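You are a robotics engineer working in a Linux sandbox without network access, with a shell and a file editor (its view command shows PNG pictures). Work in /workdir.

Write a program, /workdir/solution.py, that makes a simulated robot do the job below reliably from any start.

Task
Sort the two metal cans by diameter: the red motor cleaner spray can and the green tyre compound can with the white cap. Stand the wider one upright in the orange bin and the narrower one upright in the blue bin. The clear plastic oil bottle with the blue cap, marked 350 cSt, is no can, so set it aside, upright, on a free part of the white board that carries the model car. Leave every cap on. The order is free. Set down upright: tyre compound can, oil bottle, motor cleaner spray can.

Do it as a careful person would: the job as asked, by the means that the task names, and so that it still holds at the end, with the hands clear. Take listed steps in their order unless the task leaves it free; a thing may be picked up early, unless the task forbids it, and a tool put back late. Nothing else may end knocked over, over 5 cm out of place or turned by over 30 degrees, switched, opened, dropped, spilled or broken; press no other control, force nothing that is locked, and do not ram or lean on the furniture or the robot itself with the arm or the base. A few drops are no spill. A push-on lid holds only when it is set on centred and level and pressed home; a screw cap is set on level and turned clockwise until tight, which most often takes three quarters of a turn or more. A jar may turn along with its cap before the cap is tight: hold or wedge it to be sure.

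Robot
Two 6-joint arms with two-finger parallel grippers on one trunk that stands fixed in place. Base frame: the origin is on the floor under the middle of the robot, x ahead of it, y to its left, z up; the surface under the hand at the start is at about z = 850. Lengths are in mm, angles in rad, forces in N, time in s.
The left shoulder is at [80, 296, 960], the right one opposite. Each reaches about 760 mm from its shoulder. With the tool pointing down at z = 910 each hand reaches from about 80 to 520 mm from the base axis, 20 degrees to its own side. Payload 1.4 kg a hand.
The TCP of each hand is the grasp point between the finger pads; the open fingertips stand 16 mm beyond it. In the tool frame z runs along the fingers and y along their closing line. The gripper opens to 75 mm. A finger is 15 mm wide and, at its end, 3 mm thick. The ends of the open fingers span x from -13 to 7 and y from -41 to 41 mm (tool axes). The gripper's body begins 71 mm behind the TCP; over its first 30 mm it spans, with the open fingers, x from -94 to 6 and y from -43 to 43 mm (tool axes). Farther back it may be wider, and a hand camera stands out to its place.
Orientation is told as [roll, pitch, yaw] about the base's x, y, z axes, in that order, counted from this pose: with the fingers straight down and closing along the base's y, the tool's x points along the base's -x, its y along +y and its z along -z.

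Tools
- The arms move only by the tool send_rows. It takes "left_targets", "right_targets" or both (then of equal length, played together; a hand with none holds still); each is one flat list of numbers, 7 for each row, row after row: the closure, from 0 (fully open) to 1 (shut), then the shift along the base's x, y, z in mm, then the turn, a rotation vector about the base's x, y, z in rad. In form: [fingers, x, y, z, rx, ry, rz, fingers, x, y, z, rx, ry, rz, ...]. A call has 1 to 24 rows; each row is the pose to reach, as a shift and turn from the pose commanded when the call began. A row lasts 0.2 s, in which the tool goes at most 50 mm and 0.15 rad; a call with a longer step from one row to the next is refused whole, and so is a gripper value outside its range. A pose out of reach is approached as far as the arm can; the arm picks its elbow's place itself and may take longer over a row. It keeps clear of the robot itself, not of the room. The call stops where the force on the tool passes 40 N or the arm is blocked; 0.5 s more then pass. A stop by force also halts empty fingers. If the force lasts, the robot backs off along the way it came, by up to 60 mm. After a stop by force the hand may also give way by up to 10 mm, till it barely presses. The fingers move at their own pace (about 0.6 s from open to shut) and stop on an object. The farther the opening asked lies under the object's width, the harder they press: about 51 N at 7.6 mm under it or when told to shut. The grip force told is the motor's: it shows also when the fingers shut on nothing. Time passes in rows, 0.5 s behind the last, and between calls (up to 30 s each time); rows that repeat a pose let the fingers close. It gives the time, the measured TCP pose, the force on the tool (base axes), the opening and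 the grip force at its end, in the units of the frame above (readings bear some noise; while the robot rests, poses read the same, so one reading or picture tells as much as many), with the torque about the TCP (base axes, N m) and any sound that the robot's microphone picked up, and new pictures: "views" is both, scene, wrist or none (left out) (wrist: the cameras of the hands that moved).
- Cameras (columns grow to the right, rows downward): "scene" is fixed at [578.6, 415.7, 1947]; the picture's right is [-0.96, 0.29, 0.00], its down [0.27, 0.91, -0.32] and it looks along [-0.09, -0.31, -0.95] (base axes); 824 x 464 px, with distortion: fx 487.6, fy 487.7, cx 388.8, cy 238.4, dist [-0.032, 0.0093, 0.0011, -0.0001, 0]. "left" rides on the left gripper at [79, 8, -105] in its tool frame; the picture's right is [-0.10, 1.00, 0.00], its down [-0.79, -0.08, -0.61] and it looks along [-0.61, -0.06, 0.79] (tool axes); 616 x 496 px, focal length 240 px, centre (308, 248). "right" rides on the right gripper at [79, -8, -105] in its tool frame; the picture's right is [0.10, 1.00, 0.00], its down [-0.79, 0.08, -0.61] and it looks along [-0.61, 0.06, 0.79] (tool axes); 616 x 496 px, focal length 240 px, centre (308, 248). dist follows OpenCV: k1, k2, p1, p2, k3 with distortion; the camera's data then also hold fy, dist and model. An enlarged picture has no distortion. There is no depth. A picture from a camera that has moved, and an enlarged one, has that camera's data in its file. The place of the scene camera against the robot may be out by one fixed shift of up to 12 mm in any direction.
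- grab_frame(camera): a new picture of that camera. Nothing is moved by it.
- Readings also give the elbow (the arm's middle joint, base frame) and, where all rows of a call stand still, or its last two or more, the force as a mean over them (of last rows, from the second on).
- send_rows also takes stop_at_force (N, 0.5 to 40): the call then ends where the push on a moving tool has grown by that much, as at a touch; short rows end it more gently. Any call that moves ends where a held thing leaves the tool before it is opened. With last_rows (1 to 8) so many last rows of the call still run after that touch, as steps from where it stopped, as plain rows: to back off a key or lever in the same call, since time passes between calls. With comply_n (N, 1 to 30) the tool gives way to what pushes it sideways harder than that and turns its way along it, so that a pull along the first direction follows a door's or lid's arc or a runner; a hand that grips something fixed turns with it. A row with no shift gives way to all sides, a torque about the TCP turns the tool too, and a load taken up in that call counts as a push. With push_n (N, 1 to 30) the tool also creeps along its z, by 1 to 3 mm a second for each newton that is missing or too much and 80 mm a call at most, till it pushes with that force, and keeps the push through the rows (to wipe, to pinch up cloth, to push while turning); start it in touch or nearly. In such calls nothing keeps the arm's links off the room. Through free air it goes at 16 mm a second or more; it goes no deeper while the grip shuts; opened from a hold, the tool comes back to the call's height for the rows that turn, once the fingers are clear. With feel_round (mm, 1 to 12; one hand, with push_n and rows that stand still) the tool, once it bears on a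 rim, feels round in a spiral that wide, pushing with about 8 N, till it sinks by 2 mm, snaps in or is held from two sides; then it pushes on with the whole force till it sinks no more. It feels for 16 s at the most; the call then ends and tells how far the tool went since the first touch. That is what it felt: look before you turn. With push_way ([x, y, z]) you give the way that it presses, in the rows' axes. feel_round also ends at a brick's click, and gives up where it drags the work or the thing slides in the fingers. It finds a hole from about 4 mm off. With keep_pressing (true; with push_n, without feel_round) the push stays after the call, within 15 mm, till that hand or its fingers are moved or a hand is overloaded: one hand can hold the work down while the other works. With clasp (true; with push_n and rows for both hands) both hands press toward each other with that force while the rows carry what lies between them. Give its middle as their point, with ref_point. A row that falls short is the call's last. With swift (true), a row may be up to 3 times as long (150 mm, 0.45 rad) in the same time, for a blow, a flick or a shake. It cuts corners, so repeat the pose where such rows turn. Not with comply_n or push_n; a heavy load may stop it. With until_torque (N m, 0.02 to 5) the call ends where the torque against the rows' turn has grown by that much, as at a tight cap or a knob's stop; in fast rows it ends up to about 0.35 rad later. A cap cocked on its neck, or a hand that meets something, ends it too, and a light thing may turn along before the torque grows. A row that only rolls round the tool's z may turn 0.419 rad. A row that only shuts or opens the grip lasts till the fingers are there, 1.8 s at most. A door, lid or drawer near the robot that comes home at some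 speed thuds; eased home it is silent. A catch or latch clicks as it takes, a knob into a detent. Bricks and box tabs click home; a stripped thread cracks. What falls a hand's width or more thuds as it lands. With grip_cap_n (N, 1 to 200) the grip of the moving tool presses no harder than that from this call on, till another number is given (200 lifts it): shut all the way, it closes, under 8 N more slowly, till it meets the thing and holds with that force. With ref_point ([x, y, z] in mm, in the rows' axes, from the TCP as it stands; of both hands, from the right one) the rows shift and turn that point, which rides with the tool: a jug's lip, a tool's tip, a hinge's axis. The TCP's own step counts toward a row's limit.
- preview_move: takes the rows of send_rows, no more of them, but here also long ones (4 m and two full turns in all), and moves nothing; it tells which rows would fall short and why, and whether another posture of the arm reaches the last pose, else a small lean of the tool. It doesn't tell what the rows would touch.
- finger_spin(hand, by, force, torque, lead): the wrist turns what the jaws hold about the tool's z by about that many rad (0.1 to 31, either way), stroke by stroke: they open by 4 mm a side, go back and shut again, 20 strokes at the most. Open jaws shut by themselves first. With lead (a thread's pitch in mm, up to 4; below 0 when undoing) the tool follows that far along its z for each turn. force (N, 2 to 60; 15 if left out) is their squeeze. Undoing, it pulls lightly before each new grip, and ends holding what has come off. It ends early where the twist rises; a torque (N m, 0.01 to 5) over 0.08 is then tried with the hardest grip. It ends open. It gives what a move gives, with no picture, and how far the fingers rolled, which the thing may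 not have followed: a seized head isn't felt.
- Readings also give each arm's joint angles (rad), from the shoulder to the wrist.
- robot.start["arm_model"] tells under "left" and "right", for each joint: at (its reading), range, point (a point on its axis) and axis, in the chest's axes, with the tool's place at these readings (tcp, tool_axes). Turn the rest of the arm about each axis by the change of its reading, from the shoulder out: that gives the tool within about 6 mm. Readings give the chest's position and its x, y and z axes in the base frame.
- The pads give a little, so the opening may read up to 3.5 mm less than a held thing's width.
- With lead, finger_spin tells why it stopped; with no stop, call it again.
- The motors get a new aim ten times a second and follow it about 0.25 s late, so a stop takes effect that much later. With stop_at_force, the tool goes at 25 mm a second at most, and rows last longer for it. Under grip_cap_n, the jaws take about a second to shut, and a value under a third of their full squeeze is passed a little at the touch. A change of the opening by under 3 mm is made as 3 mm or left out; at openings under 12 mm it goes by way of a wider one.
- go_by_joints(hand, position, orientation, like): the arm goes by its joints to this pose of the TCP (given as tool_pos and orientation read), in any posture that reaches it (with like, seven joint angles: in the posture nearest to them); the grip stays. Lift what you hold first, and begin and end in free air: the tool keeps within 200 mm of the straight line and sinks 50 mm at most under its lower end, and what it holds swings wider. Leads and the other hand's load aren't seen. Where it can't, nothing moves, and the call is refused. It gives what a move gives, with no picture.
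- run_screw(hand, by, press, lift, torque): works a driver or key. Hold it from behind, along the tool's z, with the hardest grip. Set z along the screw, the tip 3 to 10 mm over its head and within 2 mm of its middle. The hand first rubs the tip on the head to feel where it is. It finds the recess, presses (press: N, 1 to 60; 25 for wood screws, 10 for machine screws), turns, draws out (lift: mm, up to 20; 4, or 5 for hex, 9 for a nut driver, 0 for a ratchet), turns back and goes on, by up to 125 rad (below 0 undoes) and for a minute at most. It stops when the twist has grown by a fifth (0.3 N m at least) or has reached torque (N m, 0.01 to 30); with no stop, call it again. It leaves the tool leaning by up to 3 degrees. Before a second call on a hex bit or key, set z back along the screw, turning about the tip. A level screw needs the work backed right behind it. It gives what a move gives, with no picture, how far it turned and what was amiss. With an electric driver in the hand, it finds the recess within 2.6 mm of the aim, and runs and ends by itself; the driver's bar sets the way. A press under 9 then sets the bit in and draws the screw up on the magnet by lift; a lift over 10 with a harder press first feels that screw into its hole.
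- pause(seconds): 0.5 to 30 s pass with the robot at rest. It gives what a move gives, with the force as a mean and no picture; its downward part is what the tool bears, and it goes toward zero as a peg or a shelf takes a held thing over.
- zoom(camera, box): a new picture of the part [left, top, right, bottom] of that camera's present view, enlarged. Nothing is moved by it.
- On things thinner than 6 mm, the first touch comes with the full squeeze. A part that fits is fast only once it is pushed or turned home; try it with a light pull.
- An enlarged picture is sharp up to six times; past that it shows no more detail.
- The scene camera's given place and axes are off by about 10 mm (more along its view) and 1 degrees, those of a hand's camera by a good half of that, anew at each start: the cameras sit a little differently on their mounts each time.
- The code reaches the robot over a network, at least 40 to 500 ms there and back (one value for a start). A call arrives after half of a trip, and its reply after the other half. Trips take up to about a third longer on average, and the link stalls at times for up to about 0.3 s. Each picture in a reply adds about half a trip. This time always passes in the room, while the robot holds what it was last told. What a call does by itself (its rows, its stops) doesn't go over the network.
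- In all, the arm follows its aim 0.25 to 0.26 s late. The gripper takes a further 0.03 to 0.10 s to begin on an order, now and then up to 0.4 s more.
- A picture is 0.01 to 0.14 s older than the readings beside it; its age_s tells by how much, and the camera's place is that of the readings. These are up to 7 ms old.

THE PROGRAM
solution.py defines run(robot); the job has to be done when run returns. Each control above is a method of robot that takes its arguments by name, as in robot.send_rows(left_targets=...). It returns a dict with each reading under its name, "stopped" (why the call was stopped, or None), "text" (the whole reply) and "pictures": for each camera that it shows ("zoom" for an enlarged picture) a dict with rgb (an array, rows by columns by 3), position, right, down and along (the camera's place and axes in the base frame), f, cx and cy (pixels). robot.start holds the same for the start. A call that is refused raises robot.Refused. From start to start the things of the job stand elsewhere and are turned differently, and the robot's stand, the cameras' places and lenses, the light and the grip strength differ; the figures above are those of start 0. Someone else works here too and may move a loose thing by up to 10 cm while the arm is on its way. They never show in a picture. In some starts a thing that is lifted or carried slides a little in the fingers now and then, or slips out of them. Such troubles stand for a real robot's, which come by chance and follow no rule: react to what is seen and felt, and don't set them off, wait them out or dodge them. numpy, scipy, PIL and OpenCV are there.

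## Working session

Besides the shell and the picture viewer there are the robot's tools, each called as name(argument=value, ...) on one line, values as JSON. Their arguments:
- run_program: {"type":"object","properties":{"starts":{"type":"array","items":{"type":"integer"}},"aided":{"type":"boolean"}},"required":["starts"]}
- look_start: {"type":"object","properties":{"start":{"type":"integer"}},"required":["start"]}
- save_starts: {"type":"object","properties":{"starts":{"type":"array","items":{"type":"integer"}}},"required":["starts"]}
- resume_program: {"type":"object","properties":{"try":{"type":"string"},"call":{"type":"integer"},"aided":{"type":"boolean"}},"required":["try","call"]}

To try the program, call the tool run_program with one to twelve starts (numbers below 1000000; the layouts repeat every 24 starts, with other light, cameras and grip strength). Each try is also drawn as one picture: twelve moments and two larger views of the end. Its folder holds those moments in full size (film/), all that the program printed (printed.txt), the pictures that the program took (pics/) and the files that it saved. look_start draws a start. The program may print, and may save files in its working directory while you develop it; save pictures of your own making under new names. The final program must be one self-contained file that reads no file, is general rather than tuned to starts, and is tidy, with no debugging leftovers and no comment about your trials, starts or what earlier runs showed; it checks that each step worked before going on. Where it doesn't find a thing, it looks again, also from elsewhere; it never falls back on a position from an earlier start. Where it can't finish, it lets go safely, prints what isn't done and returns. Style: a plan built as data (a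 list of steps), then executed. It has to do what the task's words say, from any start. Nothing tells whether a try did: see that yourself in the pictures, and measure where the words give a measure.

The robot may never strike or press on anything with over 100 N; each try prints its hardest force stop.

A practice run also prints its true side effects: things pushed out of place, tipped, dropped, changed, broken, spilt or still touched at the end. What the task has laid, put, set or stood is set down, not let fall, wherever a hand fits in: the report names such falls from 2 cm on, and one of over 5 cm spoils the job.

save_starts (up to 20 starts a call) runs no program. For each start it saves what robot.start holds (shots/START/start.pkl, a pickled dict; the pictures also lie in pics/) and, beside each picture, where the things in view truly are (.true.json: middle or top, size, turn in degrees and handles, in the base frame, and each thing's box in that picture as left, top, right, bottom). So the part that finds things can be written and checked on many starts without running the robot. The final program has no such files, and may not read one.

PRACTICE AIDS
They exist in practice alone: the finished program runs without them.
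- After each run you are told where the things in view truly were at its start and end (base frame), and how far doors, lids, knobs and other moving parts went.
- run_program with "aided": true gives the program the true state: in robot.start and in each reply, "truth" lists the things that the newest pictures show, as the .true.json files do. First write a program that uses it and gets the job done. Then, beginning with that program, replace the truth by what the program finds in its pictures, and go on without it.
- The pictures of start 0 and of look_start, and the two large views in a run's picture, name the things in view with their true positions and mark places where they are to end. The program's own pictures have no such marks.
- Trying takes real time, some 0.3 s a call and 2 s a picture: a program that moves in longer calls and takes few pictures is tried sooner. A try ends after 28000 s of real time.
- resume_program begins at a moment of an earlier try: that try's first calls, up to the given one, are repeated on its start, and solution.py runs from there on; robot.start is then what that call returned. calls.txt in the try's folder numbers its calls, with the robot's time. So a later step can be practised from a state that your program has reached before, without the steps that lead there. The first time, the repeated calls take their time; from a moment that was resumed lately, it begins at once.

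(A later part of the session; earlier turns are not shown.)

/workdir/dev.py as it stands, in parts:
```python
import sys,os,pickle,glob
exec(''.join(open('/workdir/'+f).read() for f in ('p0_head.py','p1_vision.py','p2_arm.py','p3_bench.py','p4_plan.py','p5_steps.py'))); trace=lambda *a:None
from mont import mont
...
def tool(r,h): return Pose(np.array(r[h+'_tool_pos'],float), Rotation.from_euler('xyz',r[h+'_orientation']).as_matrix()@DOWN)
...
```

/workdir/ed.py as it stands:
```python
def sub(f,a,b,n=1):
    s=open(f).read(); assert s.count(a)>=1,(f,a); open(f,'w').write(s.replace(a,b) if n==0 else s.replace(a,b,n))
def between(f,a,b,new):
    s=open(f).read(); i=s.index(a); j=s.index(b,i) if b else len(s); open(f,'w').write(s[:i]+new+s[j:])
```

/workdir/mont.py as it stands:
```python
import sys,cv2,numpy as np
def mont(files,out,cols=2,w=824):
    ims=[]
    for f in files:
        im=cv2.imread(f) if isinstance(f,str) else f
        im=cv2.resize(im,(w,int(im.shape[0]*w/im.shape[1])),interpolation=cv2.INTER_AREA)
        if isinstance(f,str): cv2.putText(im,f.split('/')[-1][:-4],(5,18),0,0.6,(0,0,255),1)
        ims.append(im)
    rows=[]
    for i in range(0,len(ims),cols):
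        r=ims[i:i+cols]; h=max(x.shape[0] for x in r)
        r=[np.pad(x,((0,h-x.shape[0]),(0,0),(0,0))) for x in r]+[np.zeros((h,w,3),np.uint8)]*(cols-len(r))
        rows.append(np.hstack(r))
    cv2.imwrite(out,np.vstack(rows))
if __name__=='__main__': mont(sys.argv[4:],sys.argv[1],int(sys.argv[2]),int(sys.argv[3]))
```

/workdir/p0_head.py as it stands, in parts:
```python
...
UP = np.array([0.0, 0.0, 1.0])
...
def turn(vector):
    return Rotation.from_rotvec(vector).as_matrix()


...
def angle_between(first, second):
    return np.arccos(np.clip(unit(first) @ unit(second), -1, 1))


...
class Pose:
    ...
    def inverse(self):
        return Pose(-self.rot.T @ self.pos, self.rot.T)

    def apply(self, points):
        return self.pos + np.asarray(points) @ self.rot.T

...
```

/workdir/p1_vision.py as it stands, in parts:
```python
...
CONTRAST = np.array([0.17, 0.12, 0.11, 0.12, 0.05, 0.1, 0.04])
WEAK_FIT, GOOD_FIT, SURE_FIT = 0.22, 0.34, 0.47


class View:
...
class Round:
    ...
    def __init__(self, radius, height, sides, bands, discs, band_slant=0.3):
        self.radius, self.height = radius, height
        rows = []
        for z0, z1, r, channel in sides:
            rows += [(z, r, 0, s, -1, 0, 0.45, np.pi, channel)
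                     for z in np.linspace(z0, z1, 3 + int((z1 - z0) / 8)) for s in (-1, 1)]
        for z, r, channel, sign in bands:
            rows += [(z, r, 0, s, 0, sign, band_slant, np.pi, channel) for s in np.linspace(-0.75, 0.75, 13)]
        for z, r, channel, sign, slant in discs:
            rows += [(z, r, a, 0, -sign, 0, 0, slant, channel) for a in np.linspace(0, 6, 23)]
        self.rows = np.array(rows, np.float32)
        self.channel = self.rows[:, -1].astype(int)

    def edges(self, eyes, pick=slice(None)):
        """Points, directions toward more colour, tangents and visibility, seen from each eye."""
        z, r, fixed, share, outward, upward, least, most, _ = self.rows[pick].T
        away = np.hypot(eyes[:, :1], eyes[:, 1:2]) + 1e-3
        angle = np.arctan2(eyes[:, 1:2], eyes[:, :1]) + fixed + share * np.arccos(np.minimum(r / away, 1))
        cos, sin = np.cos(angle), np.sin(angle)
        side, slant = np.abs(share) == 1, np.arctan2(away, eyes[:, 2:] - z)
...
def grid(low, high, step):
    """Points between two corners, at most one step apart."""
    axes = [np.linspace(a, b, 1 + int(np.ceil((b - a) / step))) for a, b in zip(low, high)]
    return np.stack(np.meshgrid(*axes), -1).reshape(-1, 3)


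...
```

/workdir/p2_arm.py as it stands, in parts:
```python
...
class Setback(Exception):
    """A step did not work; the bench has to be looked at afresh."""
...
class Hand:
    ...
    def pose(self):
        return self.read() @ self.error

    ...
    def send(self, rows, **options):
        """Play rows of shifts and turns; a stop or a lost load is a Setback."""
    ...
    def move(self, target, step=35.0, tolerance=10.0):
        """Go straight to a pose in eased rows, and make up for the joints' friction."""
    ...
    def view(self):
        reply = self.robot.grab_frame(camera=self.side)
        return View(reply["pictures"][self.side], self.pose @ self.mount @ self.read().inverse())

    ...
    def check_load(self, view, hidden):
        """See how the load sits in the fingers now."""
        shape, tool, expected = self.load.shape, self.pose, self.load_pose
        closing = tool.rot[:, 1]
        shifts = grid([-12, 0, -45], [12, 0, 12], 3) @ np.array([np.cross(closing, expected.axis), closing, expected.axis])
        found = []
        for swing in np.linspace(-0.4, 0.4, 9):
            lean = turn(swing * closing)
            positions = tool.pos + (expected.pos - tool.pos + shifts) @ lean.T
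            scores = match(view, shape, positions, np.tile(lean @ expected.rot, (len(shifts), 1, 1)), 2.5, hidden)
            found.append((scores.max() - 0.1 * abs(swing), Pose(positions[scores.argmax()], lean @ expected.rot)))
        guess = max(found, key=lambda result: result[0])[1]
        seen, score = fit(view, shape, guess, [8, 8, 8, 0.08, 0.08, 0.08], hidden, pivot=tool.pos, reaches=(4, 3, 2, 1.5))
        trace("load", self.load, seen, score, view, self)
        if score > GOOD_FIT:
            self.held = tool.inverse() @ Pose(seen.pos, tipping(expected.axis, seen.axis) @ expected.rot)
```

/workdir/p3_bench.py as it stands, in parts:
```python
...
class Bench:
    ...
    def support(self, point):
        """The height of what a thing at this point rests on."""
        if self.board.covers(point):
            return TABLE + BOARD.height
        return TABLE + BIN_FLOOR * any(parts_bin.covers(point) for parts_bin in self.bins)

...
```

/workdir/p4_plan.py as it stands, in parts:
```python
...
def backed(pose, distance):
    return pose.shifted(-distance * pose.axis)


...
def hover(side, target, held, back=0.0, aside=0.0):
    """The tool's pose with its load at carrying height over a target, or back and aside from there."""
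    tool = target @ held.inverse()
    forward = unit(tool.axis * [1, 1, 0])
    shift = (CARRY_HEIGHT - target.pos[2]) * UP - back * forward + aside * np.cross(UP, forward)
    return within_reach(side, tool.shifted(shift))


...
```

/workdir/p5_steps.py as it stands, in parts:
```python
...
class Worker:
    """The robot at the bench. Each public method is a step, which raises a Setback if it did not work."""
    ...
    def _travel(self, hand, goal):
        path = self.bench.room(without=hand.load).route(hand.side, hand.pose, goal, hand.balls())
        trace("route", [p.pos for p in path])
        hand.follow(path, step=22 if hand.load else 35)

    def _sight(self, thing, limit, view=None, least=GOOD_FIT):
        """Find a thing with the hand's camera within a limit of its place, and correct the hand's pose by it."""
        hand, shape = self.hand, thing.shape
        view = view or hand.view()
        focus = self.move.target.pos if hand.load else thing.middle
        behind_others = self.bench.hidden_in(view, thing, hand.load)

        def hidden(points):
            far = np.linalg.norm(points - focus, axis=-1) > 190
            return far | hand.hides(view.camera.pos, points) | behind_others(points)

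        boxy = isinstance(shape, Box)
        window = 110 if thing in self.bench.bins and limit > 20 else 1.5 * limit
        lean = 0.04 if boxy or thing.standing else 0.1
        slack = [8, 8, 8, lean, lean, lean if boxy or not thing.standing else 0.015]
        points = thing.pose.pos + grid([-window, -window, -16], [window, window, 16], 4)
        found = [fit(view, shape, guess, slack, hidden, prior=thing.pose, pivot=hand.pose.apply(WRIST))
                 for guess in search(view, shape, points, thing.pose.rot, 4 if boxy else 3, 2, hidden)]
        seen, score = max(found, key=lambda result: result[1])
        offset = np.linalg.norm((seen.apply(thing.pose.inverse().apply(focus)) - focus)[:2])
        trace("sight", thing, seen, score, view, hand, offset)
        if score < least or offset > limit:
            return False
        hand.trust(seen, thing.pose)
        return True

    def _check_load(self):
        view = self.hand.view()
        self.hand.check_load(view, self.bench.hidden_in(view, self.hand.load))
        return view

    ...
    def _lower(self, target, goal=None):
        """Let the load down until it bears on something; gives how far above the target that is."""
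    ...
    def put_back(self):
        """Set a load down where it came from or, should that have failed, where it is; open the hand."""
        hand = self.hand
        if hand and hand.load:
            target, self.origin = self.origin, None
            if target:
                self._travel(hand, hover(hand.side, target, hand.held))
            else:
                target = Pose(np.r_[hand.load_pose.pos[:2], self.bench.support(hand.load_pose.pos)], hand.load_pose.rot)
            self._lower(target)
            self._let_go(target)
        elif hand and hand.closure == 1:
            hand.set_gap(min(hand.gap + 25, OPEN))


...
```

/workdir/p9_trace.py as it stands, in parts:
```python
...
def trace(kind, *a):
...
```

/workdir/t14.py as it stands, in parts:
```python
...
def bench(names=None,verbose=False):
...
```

View /workdir/v/a.png

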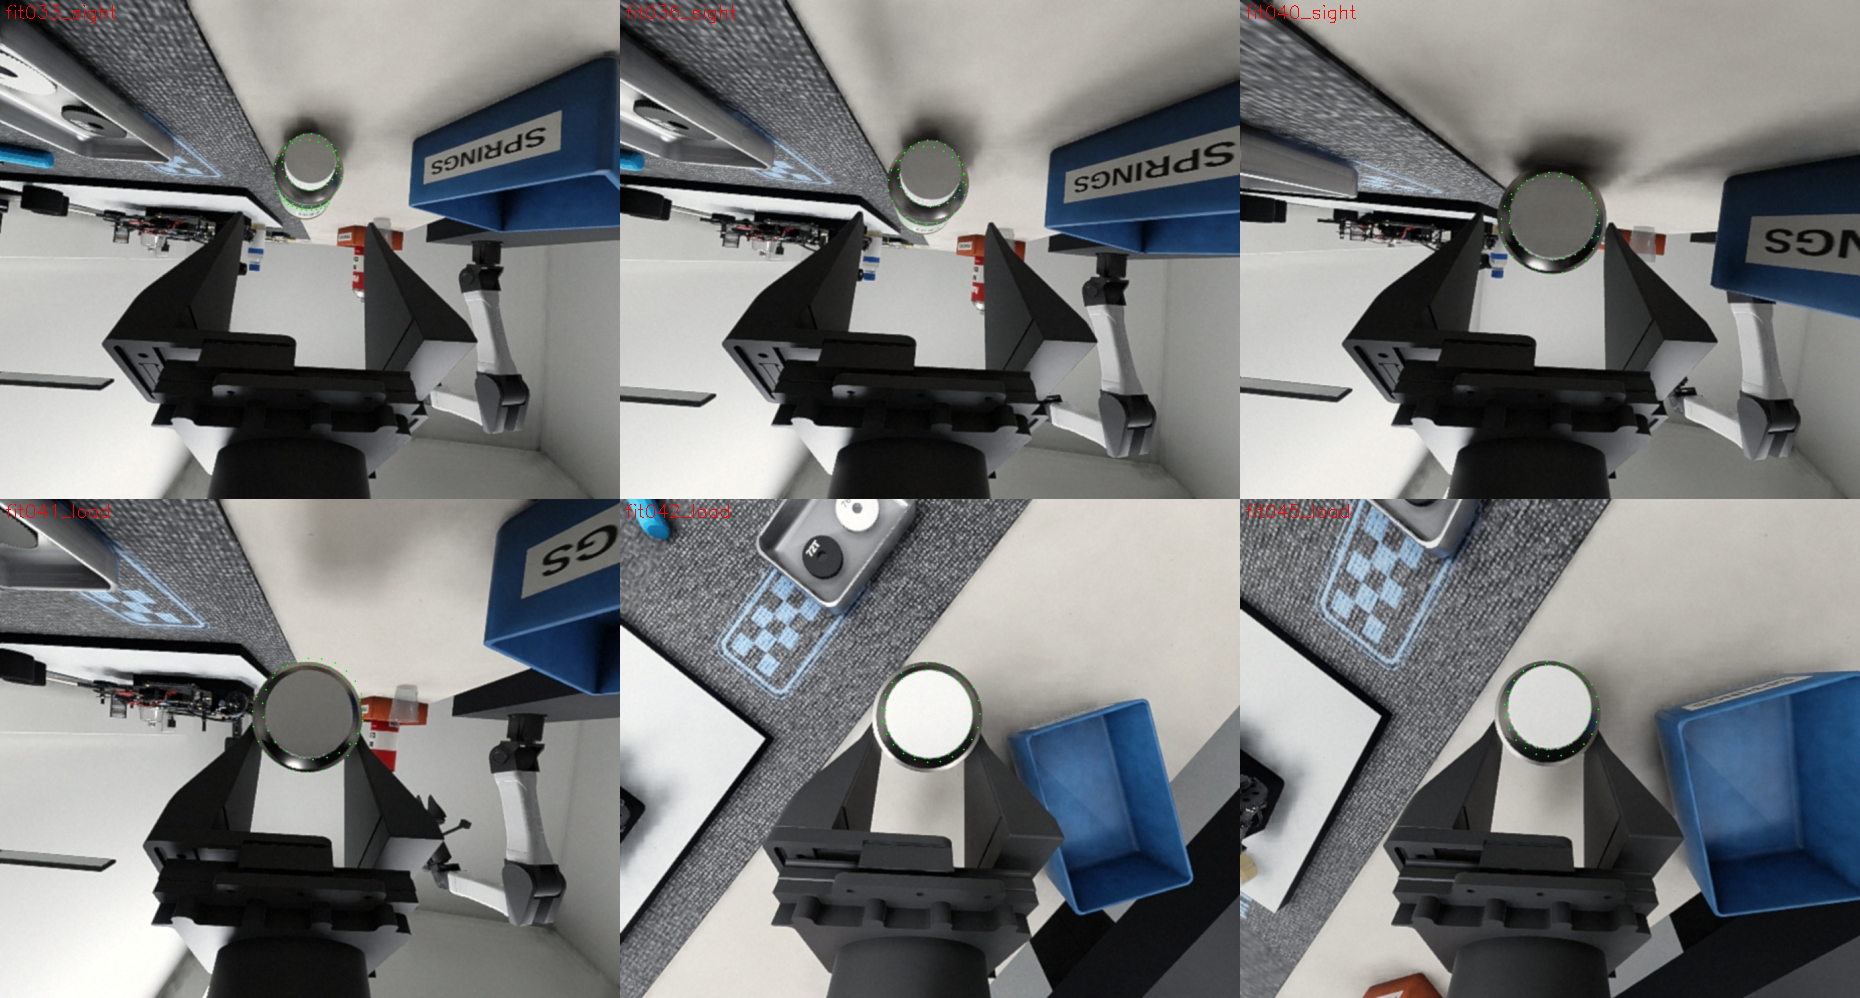

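```bash
cd /workdir && n=$(grep -n "step lift oil" runs/015_start14/trace.txt | head -1 | cut -d: -f1); tail -n +$n runs/015_start14/trace.txt | grep -v "^inspect [wmtb]\|^inspect ora\|^spots\|^cups\|^miss\|step retire" | cut -c1-170 | head -34; grep "^load\|^truth" runs/015_start14/trace.txt | cut -c1-120 | sed -n 10,40p; cd runs/015_start14 && python3 ../../mont.py ../../v/a.png 3 620 fit020* fit021* fit022*
```

```text
step lift oil bottle
truth ('damper oi', [376.0, 144.0, 922.0], -164.0, 2)
send l 96.1 [378.7 139.2 933.4] F [-2.3, 2.2, -3.3] gap 35.7 51.8 
send l 97.8 [378.4 139.8 986.4] F [-0.3, -0.1, -0.3] gap 23.8 52.4 stopped in row 4 (left hand): the held thing left the tool; the commanded pose is now the measured one
SETBACK stopped in row 4 (left hand): the held thing left the tool; the commanded pose is now the measured one
step put_back
route [ 380.  139. 1004.]
send l 98.8 [378.5 139.7 995.6] F [0.7, 0.9, -3.4] gap 23.8 52.5 
truth ('damper oi', [382.0, 142.0, 906.0], -156.0, 3)
send l 101.6 [382.2 137.4 975.5] F [1.8, 0.2, 1.3] gap 23.8 52.3 
load 21 oil bottle slid [ 34.6  -8.7 -27. ] [ -1.6 -11.8   0.5] score 0.29
touch 11 20.03 [ 4.35 -2.64 59.16]
send l 104.7 [385.5 136.  975.1] F [1.2, -0.1, 5.5] gap 23.8 51.9 
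load 22 oil bottle slid [ 13.2   1.  -21.4] [ 3.  -0.8  0.2] score 0.2
touch 11 0.44 [ 9.   -4.61 58.82]
send l 106.6 [384.  136.7 972.1] F [0.0, 0.6, 3.1] gap 50.8 0.0 
step withdraw
send l 108.2 [355.5 149.  981.8] F [1.9, 1.3, -0.3] gap 50.8 0.0 
send l 109.8 [ 313.2  167.7 1034.3] F [2.1, 0.7, -2.5] gap 50.8 0.1 
route [ 170.  540. 1130.]
send l 113.6 [ 170.5  538.1 1132.8] F [0.0, -2.3, -4.0] gap 50.8 0.0 
step survey
inspect oil bottle [390.84 134.78 850.09] [-0.    0.01  1.  ] 0.71
step approach oil bottle
move left pitch 0.8 grasp [390.7 135.1 914.1] swing 0.07 target [646.4 297.9 867.1] cost 6.7 white board 898.0
route [ 304.  171. 1004.]
send l 122.5 [ 303.5  174.4 1008.1] F [0.1, 2.1, 2.8] gap 62.9 0.0 
sight 23 oil bottle off 5 [ 5.9 -1.1  4.6] [-0.1 -1.  -0. ] score 0.79 err [ 0.3 -5.7 -0.7] [ 0.4 -3.6  1.2]
step grasp oil bottle
send l 124.7 [333.8 156.5 974.8] F [-1.6, 0.3, 1.4] gap 62.9 0.2 
sight 24 oil bottle off 2 [-1.1  1.1 -1.4] [-0.1 -0.   0. ] score 0.8 err [-1.8 -6.5 -0.6] [ 0.4 -3.6  1.3]
send l 126.3 [357.3 148.7 948.5] F [-1.5, -0.8, 1.7] gap 62.9 0.0 
sight 25 oil bottle off 1 [-1.2  0.1 -0.7] [ 0.1  0.2 -0. ] score 0.81 err [-2.8 -6.2 -0.6] [ 0.4 -3.8  1.3]
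send l 127.8 [373.1 142.5 928.7] F [-1.0, -2.0, 1.3] gap 62.9 0.2 
load 11 motor clea slid [ 0.   0.6 -0.5] [ 0.   0.1 -0. ] score 0.67
truth ('motor cle', [420.0, 487.0, 965.0], -145.0, 2)
load 13 motor clea slid [ 0.3 -0.3  0.7] [ 0.1 -0.2  0.1] score 0.71
truth ('motor cle', [419.0, 485.0, 944.0], -145.0, 2)
load 15 motor clea slid [-0.1  0.  -0.3] [-0.1 -0.   0. ] score 0.78
truth ('damper oi', [376.0, 144.0, 922.0], -164.0, 2)
truth ('damper oi', [382.0, 142.0, 906.0], -156.0, 3)
load 21 oil bottle slid [ 34.6  -8.7 -27. ] [ -1.6 -11.8   0.5] score 0.29
load 22 oil bottle slid [ 13.2   1.  -21.4] [ 3.  -0.8  0.2] score 0.2
truth ('damper oi', [385.0, 142.0, 920.0], -156.0, 1)
truth ('damper oi', [387.0, 141.0, 987.0], -157.0, 1)
load 28 oil bottle slid [ 0.2  0.2 -4.9] [-0.3 -1.3 -0. ] score 0.67
truth ('damper oi', [596.0, 299.0, 1002.0], -135.0, 0)
load 29 oil bottle slid [0.1 0.  0. ] [-0.   0.1 -0. ] score 0.68
truth ('damper oi', [647.0, 304.0, 941.0], -134.0, 1)
load 31 oil bottle slid [0.  0.1 0.2] [-0.1 -0.2 -0. ] score 0.7
truth ('damper oi', [655.0, 305.0, 922.0], -133.0, 2)
load 33 oil bottle slid [ 0.3 -0.2  0.2] [-0.3  0.1 -0. ] score 0.71
load 34 oil bottle slid [ 0.1 -0.2 -0.5] [ 0.1  0.1 -0. ] score 0.72
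truth ('tyre comp', [527.0, 22.0, 916.0], -90.0, 1)
truth ('tyre comp', [495.0, 42.0, 973.0], -90.0, 2)
truth ('tyre comp', [493.0, 43.0, 983.0], -90.0, 2)
load 42 tyre compo slid [-0.3  0.2  1. ] [-0.3 -0.7 -0. ] score 0.8
truth ('tyre comp', [438.0, -1.0, 996.0], -134.0, 1)
truth ('tyre comp', [437.0, -7.0, 987.0], -135.0, 1)
load 43 tyre compo slid [-1.  -0.6 -1. ] [0.7 0.1 0. ] score 0.8
truth ('tyre comp', [414.0, -76.0, 951.0], -136.0, 1)
load 45 tyre compo slid [ 0.3  0.6 -0.2] [ 1.   0.2 -0.1] score 0.8
truth ('tyre comp', [414.0, -77.0, 908.0], -136.0, 1)
load 47 tyre compo slid [-0.   0.4 -2.6] [ 4.3  0.6 -0.1] score 0.7
truth ('tyre comp', [416.0, -79.0, 900.0], -136.0, 2)
```

View /workdir/v/a.png

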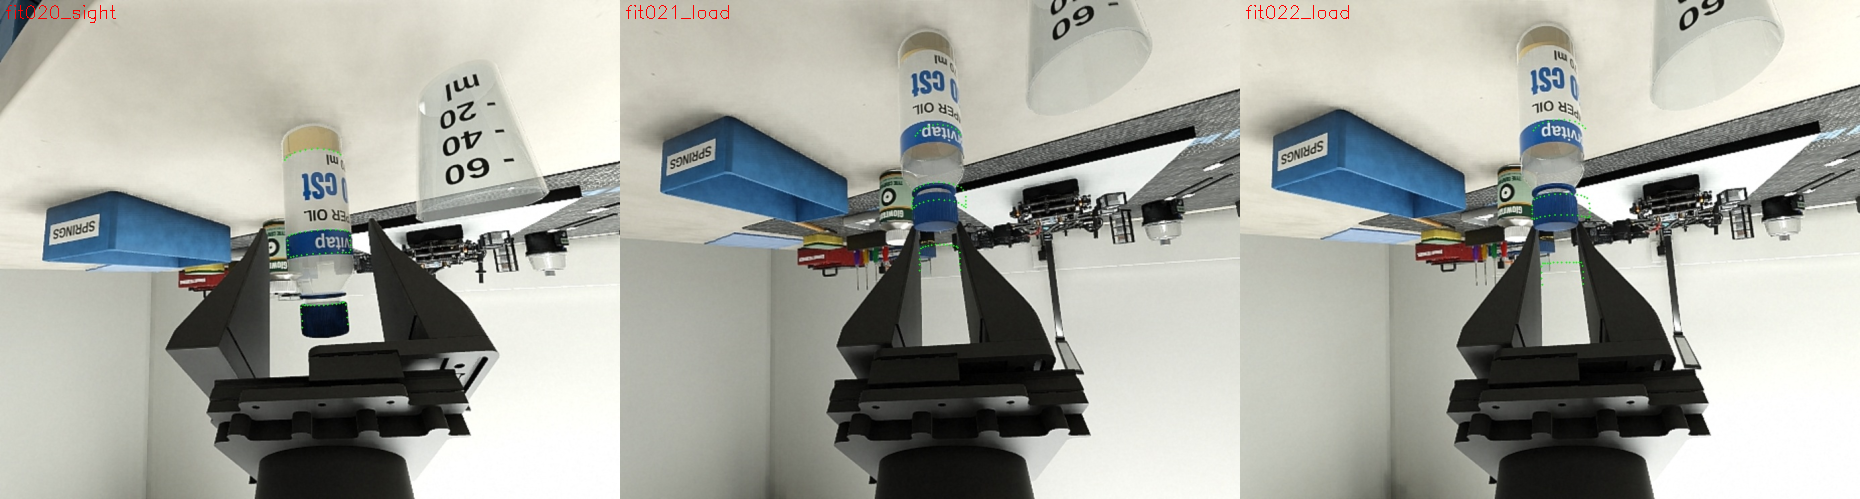

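```bash
cd /workdir && cat > /tmp/e2.py <<'EOF'
from ed import *
sub('p1_vision.py','''        self.channel = self.rows[:, -1].astype(int)

    def edges(self, eyes, pick=slice(None)):
        """Points, directions''','''        self.channel = self.rows[:, -1].astype(int)

    def seen_end_on(self, pose, eye):
        """Whether the eye is so near its axis that its lean cannot be told."""
        return np.sin(angle_between(pose.axis, eye - pose.apply(self.height / 2 * UP))) < np.sin(SIDE_SLANT)

    def edges(self, eyes, pick=slice(None)):
        """Points, directions''')
sub('p1_vision.py','rows += [(z, r, 0, s, -1, 0, 0.45, np.pi, channel)','rows += [(z, r, 0, s, -1, 0, SIDE_SLANT, np.pi, channel)')
sub('p1_vision.py','WEAK_FIT, GOOD_FIT, SURE_FIT = 0.22, 0.34, 0.47\n','WEAK_FIT, GOOD_FIT, SURE_FIT = 0.22, 0.34, 0.47\nSIDE_SLANT = 0.45\n')
sub('p2_arm.py','''        closing = tool.rot[:, 1]
        shifts = grid([-12, 0, -45], [12, 0, 12], 3)''','''        if shape.seen_end_on(expected, view.camera.pos):
            return
        closing, overhang = tool.rot[:, 1], shape.height - self.held.inverse().pos[2]
        shifts = grid([-15, 0, -overhang - 15], [15, 0, 12], 3)''')
sub('p5_steps.py','''        lean = 0.04 if boxy or thing.standing else 0.1
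''','''        lean = 0.01 if not boxy and shape.seen_end_on(thing.pose, view.camera.pos) else 0.04
''')
between('p5_steps.py','''        if hand and hand.load:
            target, self.origin''','''            self._lower(target)
''','''        if hand and hand.load:
            self._check_load()
            target, self.origin, load = self.origin, None, hand.load_pose
            if target is None:
                target = Pose(np.r_[load.pos[:2], self.bench.support(load.pos)], load.rot)
            elif np.linalg.norm((load.pos - target.pos)[:2]) > 25:
                self._travel(hand, hover(hand.side, target, hand.held))
''')
EOF
python3 /tmp/e2.py && cat > p8_hook.py <<'EOF'


_carry = Worker.carry
_dropped = []


def _test_carry(self, item):
    import random
    rng = random.Random(int(abs(self.hand.robot.start["right_tool_pos"][0] * 10 + self.hand.robot.start["left_tool_pos"][1] * 7)))
    which = rng.choice(DROP_WHICH)
    if not _dropped and item is self.bench.items[which]:
        _dropped.append(1)
        hand = self.hand
        closing = hand.pose.rot[:, 1]
        tilt = rng.choice([-0.45, 0.45])
        load = hand.load_pose
        hand.move(Pose(load.pos - 35 * UP, turn(tilt * closing) @ load.rot) @ hand.held.inverse(), step=15)
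        trace("DROP", item.name, tilt)
        hand.closure = 0.0
        hand.send(np.zeros((3, 6)))
        hand.move(backed(hand.pose, 60))
        hand.load = None
        hand.closure = 1
        hand.send(np.zeros((4, 6)))
        raise Setback("test drop")
    _carry(self, item)


Worker.carry = _test_carry
DROP_WHICH = [0, 2, 2, 1]
EOF
cat > mkt.sh <<'EOF'
#!/bin/bash
cd /workdir; cat p0_head.py p1_vision.py p2_arm.py p3_bench.py p4_plan.py p5_steps.py $1 p9_trace.py > solution.py; python3 -m py_compile solution.py
EOF
chmod +x mkt.sh; ./mkt.sh p8_hook.py
```

```text
(no output)
```

run_program(starts=[0,2,6,13,16,18], aided=true)

```text
start 0: the program ran to its end; ended at 227 s after 203 calls; force stops 0; side effects: none; picture: runs/016_start0/film.png
truly, at the start (base frame, mm): tyre compound can middle [527.0, -30.0, 897.0], turned -90.0 degrees; parts bin middle [376.0, -71.0, 875.0], turned 170.0 degrees; damper oil bottle middle [482.0, 118.0, 905.0], turned -22.0 degrees; set-up board middle [808.0, 150.0, 860.0], turned -90.0 degrees; motor cleaner can middle [436.0, 276.0, 939.0], turned 75.0 degrees; parts bin middle [412.0, 442.0, 875.0], turned 19.0 degrees; spray button middle [436.0, 276.0, 1037.0], slid to -0.0 (shut 0.0, open 3.0); oil bottle cap middle [482.0, 118.0, 955.0], turned -22.0 degrees; dusting brush middle [638.0, -344.0, 858.0], turned -20.0 degrees; spur gear middle [660.0, -204.0, 859.0], turned -90.0 degrees; parts tray middle [660.0, -180.0, 863.0], turned -90.0 degrees; dauber cap middle [526.0, -30.0, 907.0], turned -90.0 degrees; spur gear middle [660.0, -154.0, 859.0], turned -90.0 degrees; rear axle middle [649.0, 142.0, 904.0], turned to 0.0 degrees (shut 0.0, open 360.0); wheel hub middle [649.0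, 104.0, 904.0], turned to 0.0 degrees (shut 0.0, open 360.0); sponge middle [750.0, -450.0, 869.0]
truly, at the end (base frame, mm): tyre compound can middle [381.0, -69.0, 899.0], turned -122.0 degrees; parts bin middle [378.0, -69.0, 875.0], turned 170.0 degrees; damper oil bottle middle [645.0, 263.0, 922.0], turned -11.0 degrees; set-up board middle [808.0, 150.0, 860.0], turned -90.0 degrees; motor cleaner can middle [418.0, 443.0, 943.0], turned 95.0 degrees; parts bin middle [413.0, 443.0, 875.0], turned 19.0 degrees; spray button middle [418.0, 443.0, 1041.0], slid to -0.0 (shut 0.0, open 3.0)
truly, parts that move: spray button slides from 0 (shut) to 3 (open) mm: -0 at the start, -0 to -0 on the way, -0 at the end; rear axle turns from 0 (shut) to 360 (open) degrees: 0 at the start, 0 to 0 on the way, 0 at the end; wheel hub turns from 0 (shut) to 360 (open) degrees: 0 at the start, 0 to 0 on the way, 0 at the end; tyres drawer slides from 0 (shut) to 380 (open) mm: 0 at the start, 0 to 0 on the way, 0 at the end; pinion gear turns from 0 (shut) to 360 (open) degrees: -0 at the start, -0 to -0 on the way, -0 at the end; lap timer reset key slides from 0 (shut) to 1 (open) mm: -0 at the start, -0 to -0 on the way, -0 at the end
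Setback: test drop.
Done: the motor cleaner spray can (67 mm across) stands in its place, the orange bin.
Done: the tyre compound can (52 mm across) stands in its place, the blue bin.
Done: the oil bottle (37 mm across) stands in its place, the white board.

start 2: the program ran to its end; ended at 386 s after 322 calls; force stops 0; side effects: oil tipped; parts bin was pushed out of place; picture: runs/016_start2/film.png
truly, at the start (base frame, mm): tyre compound can middle [527.0, -80.0, 897.0], turned -90.0 degrees; parts bin middle [345.0, -77.0, 875.0], turned 155.0 degrees; damper oil bottle middle [527.0, 60.0, 905.0], turned 129.0 degrees; set-up board middle [808.0, 100.0, 860.0], turned -90.0 degrees; motor cleaner can middle [516.0, 145.0, 939.0], turned 8.0 degrees; parts bin middle [350.0, 278.0, 875.0], turned 164.0 degrees; measuring cup middle [380.0, 120.0, 879.0], turned -90.0 degrees; spray button middle [516.0, 145.0, 1037.0], slid to -0.0 (shut 0.0, open 3.0); cleaning swab middle [715.0, 352.0, 855.0], turned -22.0 degrees; dauber cap middle [526.0, -80.0, 907.0], turned -90.0 degrees; oil bottle cap middle [527.0, 60.0, 955.0], turned 129.0 degrees; rear axle middle [649.0, 92.0, 904.0], turned to 0.0 degrees (shut 0.0, open 360.0); battery pack middle [650.0, 520.0, 862.0], turned -83.0 degrees; spur gear middle [660.0, -254.0, 859.0], turned -90.0 degrees; dusting brush middle [638.0, -394.0, 858.0], turned -20.0 degrees; parts tray middle [660.0, -230.0, 863.0], turned -90.0 degrees
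truly, at the end (base frame, mm): tyre compound can middle [349.0, -77.0, 899.0], turned -122.0 degrees; parts bin middle [346.0, -76.0, 875.0], turned 155.0 degrees; damper oil bottle middle [449.0, 89.0, 869.0], turned 49.0 degrees; set-up board middle [808.0, 100.0, 860.0], turned -90.0 degrees; motor cleaner can middle [368.0, 333.0, 943.0], turned -56.0 degrees; parts bin middle [366.0, 334.0, 875.0], turned 156.0 degrees; spray button middle [368.0, 333.0, 1041.0], slid to -0.0 (shut 0.0, open 3.0)
truly, parts that move: spray button slides from 0 (shut) to 3 (open) mm: -0 at the start, -0 to -0 on the way, -0 at the end; rear axle turns from 0 (shut) to 360 (open) degrees: 0 at the start, 0 to 0 on the way, 0 at the end; wheel hub turns from 0 (shut) to 360 (open) degrees: 0 at the start, 0 to 0 on the way, 0 at the end; pinion gear turns from 0 (shut) to 360 (open) degrees: -0 at the start, -0 to -0 on the way, -0 at the end; lap timer reset key slides from 0 (shut) to 1 (open) mm: -0 at the start, -0 to -0 on the way, -0 at the end; lap timer start key slides from 0 (shut) to 1 (open) mm: -0 at the start, -0 to -0 on the way, -0 at the end
Setback: test drop.
Setback: the oil bottle is not where it was.
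Setback: the oil bottle is not where it was.
Setback: the oil bottle is not where it was.
Setback: the oil bottle is not where it was.
Setback: the oil bottle is not where it was.
Done: the motor cleaner spray can (66 mm across) stands in its place, the orange bin.
Done: the tyre compound can (54 mm across) stands in its place, the blue bin.
NOT done: the oil bottle does not stand in its place.

start 6: the program ran to its end; ended at 328 s after 313 calls; force stops 0; side effects: compound can tipped; oil tipped; compound can was dropped, not set down; oil was dropped, not set down; picture: runs/016_start6/film.png
truly, at the start (base frame, mm): tyre compound can middle [527.0, -280.0, 897.0], turned -90.0 degrees; parts bin middle [439.0, -390.0, 875.0], turned 83.0 degrees; damper oil bottle middle [455.0, -100.0, 905.0], turned -41.0 degrees; set-up board middle [808.0, -100.0, 860.0], turned -90.0 degrees; motor cleaner can middle [487.0, 151.0, 939.0], turned 8.0 degrees; parts bin middle [350.0, 173.0, 875.0], turned 174.0 degrees; dauber cap middle [526.0, -280.0, 907.0], turned -90.0 degrees; spray button middle [487.0, 151.0, 1037.0], slid to -0.0 (shut 0.0, open 3.0); measuring cup middle [380.0, -80.0, 879.0], turned -90.0 degrees; battery pack middle [650.0, 320.0, 862.0], turned -83.0 degrees; oil bottle cap middle [455.0, -100.0, 955.0], turned -41.0 degrees; lap timer reset key middle [658.0, 477.0, 866.0], slid to -0.0 (shut 0.0, open 1.0); battery pack middle [718.0, 275.0, 862.0], turned -86.0 degrees; lap timer start key middle [658.0, 503.0, 866.0], slid to -0.0 (shut 0.0, open 1.0); pocket lap timer middle [670.0, 490.0, 859.0], turned -90.0 degrees; cleaning swab middle [715.0, 152.0, 855.0], turned -22.0 degrees
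truly, at the end (base frame, mm): tyre compound can middle [460.0, -296.0, 876.0], turned -74.0 degrees; parts bin middle [433.0, -402.0, 875.0], turned 85.0 degrees; damper oil bottle middle [401.0, -150.0, 869.0], turned -65.0 degrees; set-up board middle [808.0, -100.0, 860.0], turned -90.0 degrees; motor cleaner can middle [355.0, 171.0, 943.0], turned 11.0 degrees; parts bin middle [352.0, 172.0, 875.0], turned 174.0 degrees; spray button middle [355.0, 171.0, 1041.0], slid to -0.0 (shut 0.0, open 3.0); dauber cap middle [450.0, -299.0, 876.0], turned -74.0 degrees
truly, parts that move: spray button slides from 0 (shut) to 3 (open) mm: -0 at the start, -0 to -0 on the way, -0 at the end; lap timer reset key slides from 0 (shut) to 1 (open) mm: -0 at the start, -0 to -0 on the way, -0 at the end; lap timer start key slides from 0 (shut) to 1 (open) mm: -0 at the start, -0 to -0 on the way, -0 at the end; wheel hub turns from 0 (shut) to 360 (open) degrees: 0 at the start, 0 to 0 on the way, 0 at the end; rear axle turns from 0 (shut) to 360 (open) degrees: 0 at the start, 0 to 0 on the way, 0 at the end; pinion gear turns from 0 (shut) to 360 (open) degrees: -0 at the start, -0 to -0 on the way, -0 at the end
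Setback: the tyre compound can slipped out of the hand.
Setback: test drop.
Setback: the tyre compound can is not where it was.
Setback: the tyre compound can is not where it was.
Setback: the tyre compound can is not where it was.
Setback: the tyre compound can is not where it was.
Setback: the tyre compound can is not where it was.
Setback: there is no clear way to take the oil bottle.
Setback: there is no clear way to take the oil bottle.
Setback: there is no clear way to take the oil bottle.
Setback: there is no clear way to take the oil bottle.
Setback: there is no clear way to take the oil bottle.
Done: the motor cleaner spray can (66 mm across) stands in its place, the orange bin.
NOT done: the tyre compound can does not stand in its place.
NOT done: the oil bottle does not stand in its place.

start 13: the program ran to its end; ended at 283 s after 233 calls; force stops 0; side effects: oil tipped; oil was dropped, not set down; picture: runs/016_start13/film.png
truly, at the start (base frame, mm): tyre compound can middle [527.0, -80.0, 897.0], turned -90.0 degrees; parts bin middle [405.0, -169.0, 875.0], turned -163.0 degrees; damper oil bottle middle [458.0, 21.0, 905.0], turned 113.0 degrees; set-up board middle [808.0, 100.0, 860.0], turned -90.0 degrees; motor cleaner can middle [509.0, 158.0, 939.0], turned 13.0 degrees; parts bin middle [444.0, 315.0, 875.0], turned 109.0 degrees; measuring cup middle [380.0, 120.0, 879.0], turned -90.0 degrees; spray button middle [509.0, 158.0, 1037.0], slid to -0.0 (shut 0.0, open 3.0); dauber cap middle [526.0, -80.0, 907.0], turned -90.0 degrees; oil bottle cap middle [458.0, 21.0, 955.0], turned 113.0 degrees; tools drawer middle [481.0, -500.0, 652.0], slid to 0.0 (shut 0.0, open 380.0); spur gear middle [660.0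, -254.0, 859.0], turned -90.0 degrees; dusting brush middle [638.0, -394.0, 858.0], turned -20.0 degrees; parts tray middle [660.0, -230.0, 863.0], turned -90.0 degrees; spur gear middle [660.0, -204.0, 859.0], turned -90.0 degrees; rear axle middle [649.0, 92.0, 904.0], turned to 0.0 degrees (shut 0.0, open 360.0)
truly, at the end (base frame, mm): tyre compound can middle [411.0, -167.0, 899.0], turned -86.0 degrees; parts bin middle [408.0, -168.0, 875.0], turned -163.0 degrees; damper oil bottle middle [395.0, 49.0, 869.0], turned 67.0 degrees; set-up board middle [808.0, 100.0, 860.0], turned -90.0 degrees; motor cleaner can middle [450.0, 316.0, 943.0], turned 41.0 degrees; parts bin middle [447.0, 315.0, 875.0], turned 109.0 degrees; spray button middle [450.0, 316.0, 1041.0], slid to -0.0 (shut 0.0, open 3.0)
truly, parts that move: spray button slides from 0 (shut) to 3 (open) mm: -0 at the start, -0 to -0 on the way, -0 at the end; tools drawer slides from 0 (shut) to 380 (open) mm: 0 at the start, 0 to 0 on the way, 0 at the end; rear axle turns from 0 (shut) to 360 (open) degrees: 0 at the start, 0 to 0 on the way, 0 at the end; wheel hub turns from 0 (shut) to 360 (open) degrees: 0 at the start, 0 to 0 on the way, 0 at the end; pinion gear turns from 0 (shut) to 360 (open) degrees: -0 at the start, -0 to -0 on the way, -0 at the end
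Setback: the tyre compound can slipped out of the hand.
Setback: test drop.
Setback: there is no clear way to take the oil bottle.
Setback: there is no clear way to take the oil bottle.
Setback: there is no clear way to take the oil bottle.
Setback: there is no clear way to take the oil bottle.
Setback: there is no clear way to take the oil bottle.
Done: the motor cleaner spray can (66 mm across) stands in its place, the orange bin.
Done: the tyre compound can (54 mm across) stands in its place, the blue bin.
NOT done: the oil bottle does not stand in its place.

start 16: the program ran to its end; ended at 266 s after 253 calls; force stops 0; side effects: oil tipped; oil was dropped, not set down; picture: runs/016_start16/film.png
truly, at the start (base frame, mm): tyre compound can middle [527.0, -280.0, 897.0], turned -90.0 degrees; parts bin middle [344.0, -276.0, 875.0], turned -49.0 degrees; damper oil bottle middle [413.0, -142.0, 905.0], turned 2.0 degrees; set-up board middle [808.0, -100.0, 860.0], turned -90.0 degrees; motor cleaner can middle [494.0, 2.0, 939.0], turned -169.0 degrees; parts bin middle [380.0, 142.0, 875.0], turned 154.0 degrees; battery pack middle [650.0, 320.0, 862.0], turned -83.0 degrees; battery pack middle [718.0, 275.0, 862.0], turned -86.0 degrees; lap timer start key middle [658.0, 503.0, 866.0], slid to -0.0 (shut 0.0, open 1.0); pocket lap timer middle [670.0, 490.0, 859.0], turned -90.0 degrees; tools drawer middle [481.0, -700.0, 652.0], slid to 0.0 (shut 0.0, open 380.0); cleaning swab middle [715.0, 152.0, 855.0], turned -22.0 degrees; dusting brush middle [638.0, -594.0, 858.0], turned -20.0 degrees; measuring cup middle [380.0, -80.0, 879.0], turned -90.0 degrees; battery pack middle [785.0, 270.0, 862.0], turned -93.0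 degrees; dauber cap middle [526.0, -280.0, 907.0], turned -90.0 degrees
truly, at the end (base frame, mm): tyre compound can middle [349.0, -278.0, 899.0], turned -132.0 degrees; parts bin middle [347.0, -276.0, 875.0], turned -49.0 degrees; damper oil bottle middle [345.0, -169.0, 869.0], turned -67.0 degrees; set-up board middle [808.0, -100.0, 860.0], turned -90.0 degrees; motor cleaner can middle [387.0, 141.0, 943.0], turned -157.0 degrees; parts bin middle [382.0, 141.0, 875.0], turned 153.0 degrees; oil bottle cap middle [299.0, -189.0, 868.0], turned -67.0 degrees; dauber cap middle [349.0, -278.0, 909.0], turned -132.0 degrees; measuring cup middle [380.0, -80.0, 879.0], turned -90.0 degrees; wheel hub middle [649.0, -146.0, 904.0], turned to 0.0 degrees (shut 0.0, open 360.0); rear axle middle [649.0, -108.0, 904.0], turned to 0.0 degrees (shut 0.0, open 360.0)
truly, parts that move: lap timer start key slides from 0 (shut) to 1 (open) mm: -0 at the start, -0 to -0 on the way, -0 at the end; tools drawer slides from 0 (shut) to 380 (open) mm: 0 at the start, 0 to 0 on the way, 0 at the end; rear axle turns from 0 (shut) to 360 (open) degrees: 0 at the start, 0 to 0 on the way, 0 at the end; wheel hub turns from 0 (shut) to 360 (open) degrees: 0 at the start, 0 to 0 on the way, 0 at the end; pinion gear turns from 0 (shut) to 360 (open) degrees: -0 at the start, -0 to -0 on the way, -0 at the end; spray button slides from 0 (shut) to 3 (open) mm: -0 at the start, -0 to -0 on the way, -0 at the end
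Setback: test drop.
Setback: the oil bottle is not where it was.
Setback: the oil bottle is not where it was.
Setback: the oil bottle is not where it was.
Setback: the oil bottle is not where it was.
Setback: the oil bottle is not where it was.
Done: the motor cleaner spray can (66 mm across) stands in its place, the orange bin.
Done: the tyre compound can (54 mm across) stands in its place, the blue bin.
NOT done: the oil bottle does not stand in its place.

start 18: the program ran to its end; ended at 253 s after 209 calls; force stops 0; side effects: motor cleaner tipped; parts bin was pushed out of place; motor cleaner was dropped, not set down; picture: runs/016_start18/film.png
truly, at the start (base frame, mm): tyre compound can middle [527.0, -280.0, 897.0], turned -90.0 degrees; parts bin middle [354.0, -274.0, 875.0], turned -144.0 degrees; damper oil bottle middle [523.0, -82.0, 905.0], turned -57.0 degrees; set-up board middle [808.0, -100.0, 860.0], turned -90.0 degrees; motor cleaner can middle [516.0, 82.0, 939.0], turned -5.0 degrees; parts bin middle [325.0, 180.0, 875.0], turned 175.0 degrees; dauber cap middle [526.0, -280.0, 907.0], turned -90.0 degrees; battery pack middle [650.0, 320.0, 862.0], turned -83.0 degrees; spur gear middle [660.0, -404.0, 859.0], turned -90.0 degrees; parts tray middle [660.0, -430.0, 863.0], turned -90.0 degrees; spur gear middle [660.0, -454.0, 859.0], turned -90.0 degrees; spray button middle [516.0, 82.0, 1037.0], slid to -0.0 (shut 0.0, open 3.0); lap timer reset key middle [658.0, 477.0, 866.0], slid to -0.0 (shut 0.0, open 1.0); battery pack middle [718.0, 275.0, 862.0], turned -86.0 degrees; dusting brush middle [638.0, -594.0, 858.0], turned -20.0 degrees; measuring cup middle [380.0, -80.0, 879.0], turned -90.0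 degrees
truly, at the end (base frame, mm): tyre compound can middle [360.0, -271.0, 899.0], turned -69.0 degrees; parts bin middle [358.0, -274.0, 875.0], turned -144.0 degrees; damper oil bottle middle [649.0, -206.0, 922.0], turned -69.0 degrees; set-up board middle [808.0, -100.0, 860.0], turned -90.0 degrees; motor cleaner can middle [434.0, 197.0, 883.0], turned 63.0 degrees; parts bin middle [218.0, 606.0, 25.0], turned 32.0 degrees; dauber cap middle [360.0, -271.0, 909.0], turned -69.0 degrees; spray button middle [347.0, 242.0, 883.0], slid to -0.0 (shut 0.0, open 3.0)
truly, parts that move: spray button slides from 0 (shut) to 3 (open) mm: -0 at the start, -0 to -0 on the way, -0 at the end; lap timer reset key slides from 0 (shut) to 1 (open) mm: -0 at the start, -0 to -0 on the way, -0 at the end; wheel hub turns from 0 (shut) to 360 (open) degrees: 0 at the start, 0 to 0 on the way, 0 at the end; rear axle turns from 0 (shut) to 360 (open) degrees: 0 at the start, 0 to 0 on the way, 0 at the end; pinion gear turns from 0 (shut) to 360 (open) degrees: -0 at the start, -0 to -0 on the way, -0 at the end
Setback: test drop.
NOT done: the motor cleaner spray can does not stand in its place.
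Done: the tyre compound can (54 mm across) stands in its place, the blue bin.
Done: the oil bottle (38 mm across) stands in its place, the white board.
```

```bash
cd /workdir && for d in 011_start1 015_start20 015_start14 016_start6 016_start13; do echo == $d; grep -B7 -m1 "^SETBACK.*\(slipped\|left the tool\)" runs/$d/trace.txt | grep -v "^miss\|^sight" | cut -c1-150; grep "^move" runs/$d/trace.txt | head -3 | cut -c1-90 | tail -2; done; grep -h -B3 "left the tool\|slipped" runs/010*/trace.txt | cut -c1-150 | head -30
```

```text
== 011_start1
send l 115.4 [441.1 434.6 971.4] F [-0.8, -0.9, 2.7] gap 65.4 50.1 
step lift motor cleaner spray can
send l 116.8 [430.2 430.5 975.4] F [-4.2, -1.4, -7.0] gap 65.4 49.8 
send l 118.2 [440.  434.  990.4] F [-3.6, -1.9, -6.8] gap 65.4 50.1 
send l 120.7 [ 452.5  437.9 1081.3] F [0.0, 0.5, 0.4] gap 0.0 38.5 stopped in row 5 (left hand): the held thing left the tool; the commanded pose is n
SETBACK the motor cleaner spray can slipped out of the hand
move left pitch 0.71 grasp [440.8 433.4 972.4] swing 0.05 target [483.8 452.  853. ] cost 
move left pitch 0.7 grasp [446.6 452.7 972.3] swing 0.02 target [492.3 472.8 853. ] cost 0
== 015_start20
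send r 127.0 [522.7 -82.9 904.8] F [-1.4, 0.7, 1.0] gap 51.2 55.1 
step lift tyre compound can
truth ('tyre comp', [527.0, -83.0, 915.0], -90.0, 0)
send r 128.7 [523.3 -85.6 923.2] F [-11.3, -4.1, -2.4] gap 51.2 56.0 
truth ('tyre comp', [510.0, -157.0, 876.0], -6.0, 90)
send r 131.1 [527.1 -84.3 999.7] F [0.5, 0.2, 0.2] gap 0.0 30.5 stopped in row 5 (right hand): the held thing left the tool; the commanded pose is now
SETBACK the tyre compound can slipped out of the hand
move right pitch 0.65 grasp [522.5 -83.2 903.9] swing -0.09 target [ 343.2 -189.1  853. ] 
move left pitch 0.79 grasp [444.6  83.5 914.1] swing 1.1 target [637.8 198.5 866.8] cost 2
== 015_start14
send l 94.7 [379.5 139.1 916.5] F [-3.4, 1.0, -0.3] gap 35.7 51.8 
step lift oil bottle
truth ('damper oi', [376.0, 144.0, 922.0], -164.0, 2)
send l 96.1 [378.7 139.2 933.4] F [-2.3, 2.2, -3.3] gap 35.7 51.8 
send l 97.8 [378.4 139.8 986.4] F [-0.3, -0.1, -0.3] gap 23.8 52.4 stopped in row 4 (left hand): the held thing left the tool; the commanded pose is n
SETBACK stopped in row 4 (left hand): the held thing left the tool; the commanded pose is now the measured one
move left pitch 0.8 grasp [380.8 139.  914.1] swing 0.07 target [646.4 297.9 867.1] cost 6
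move left pitch 0.8 grasp [390.7 135.1 914.1] swing 0.07 target [646.4 297.9 867.1] cost 6
== 016_start6
send r 94.9 [ 524.7 -271.9  903.3] F [0.0, 1.2, 0.0] gap 51.2 56.8 
step lift tyre compound can
truth ('tyre comp', [523.0, -280.0, 910.0], -90.0, 1)
send r 96.4 [ 521.4 -272.2  916.4] F [-5.8, 0.0, -3.3] gap 51.2 56.8 
send r 97.6 [ 523.9 -272.3  923.3] F [4.0, 0.8, -2.8] gap 51.2 57.3 
truth ('tyre comp', [460.0, -296.0, 876.0], -74.0, 90) ('bin-390', [433.0, -402.0, 875.0], 85.0, 0)
send r 99.8 [ 531.1 -271.8  999.1] F [0.8, 0.8, 0.2] gap 0.0 30.3 stopped in row 5 (right hand): the held thing left the tool; the commanded pose is n
SETBACK the tyre compound can slipped out of the hand
move right pitch 0.62 grasp [ 524.5 -272.2  904. ] swing -0.05 target [ 439.9 -383.   853.
move right pitch 0.8 grasp [454.7 -92.6 914.1] swing -0.09 target [ 634.  -203.8  867.2] c
== 016_start13
send r 108.2 [523.4 -81.7 905. ] F [-5.0, -2.2, 0.0] gap 51.2 60.1 
step lift tyre compound can
truth ('tyre comp', [525.0, -81.0, 912.0], -90.0, 3)
send r 109.7 [521.3 -83.  920.8] F [-4.7, -1.1, -1.7] gap 51.2 59.7 
truth ('tyre comp', [524.0, -83.0, 895.0], -86.0, 0)
send r 111.9 [525.5 -81.2 995.3] F [1.5, -0.1, -0.2] gap 0.0 45.7 stopped in row 5 (right hand): the held thing left the tool; the commanded pose is n
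SETBACK the tyre compound can slipped out of the hand
move right pitch 0.61 grasp [522.2 -81.7 904. ] swing -0.04 target [ 402.7 -170.5  852.7] 
move right pitch 0.61 grasp [521.4 -83.8 904. ] swing -0.01 target [ 402.7 -170.5  852.6] 
send r 107.0 [527.3 -72.3 923.3] F [-1.7, -0.2, -4.1] gap 51.2 50.7 
load 25 tyre compo slid [-0.1  0.1  0.4] [ 0.6 -1.   0. ] score 0.65
step carry tyre compound can
send r 109.6 [535.4 -67.8 998.7] F [-0.1, -0.7, -0.2] gap 0.0 27.2 stopped in row 5 (right hand): the held thing left the tool; the commanded pose is 
--
send r 91.2 [521.9 -27.3 921. ] F [1.0, 0.3, -1.3] gap 51.1 53.8 
load 23 tyre compo slid [ 0.1 -0.6 -1.3] [-0.9  1.3  0.1] score 0.64
step carry tyre compound can
send r 93.5 [526.2 -26.1 996.3] F [-1.3, -0.8, -2.2] gap 0.0 30.4 stopped in row 5 (right hand): the held thing left the tool; the commanded pose is n
```

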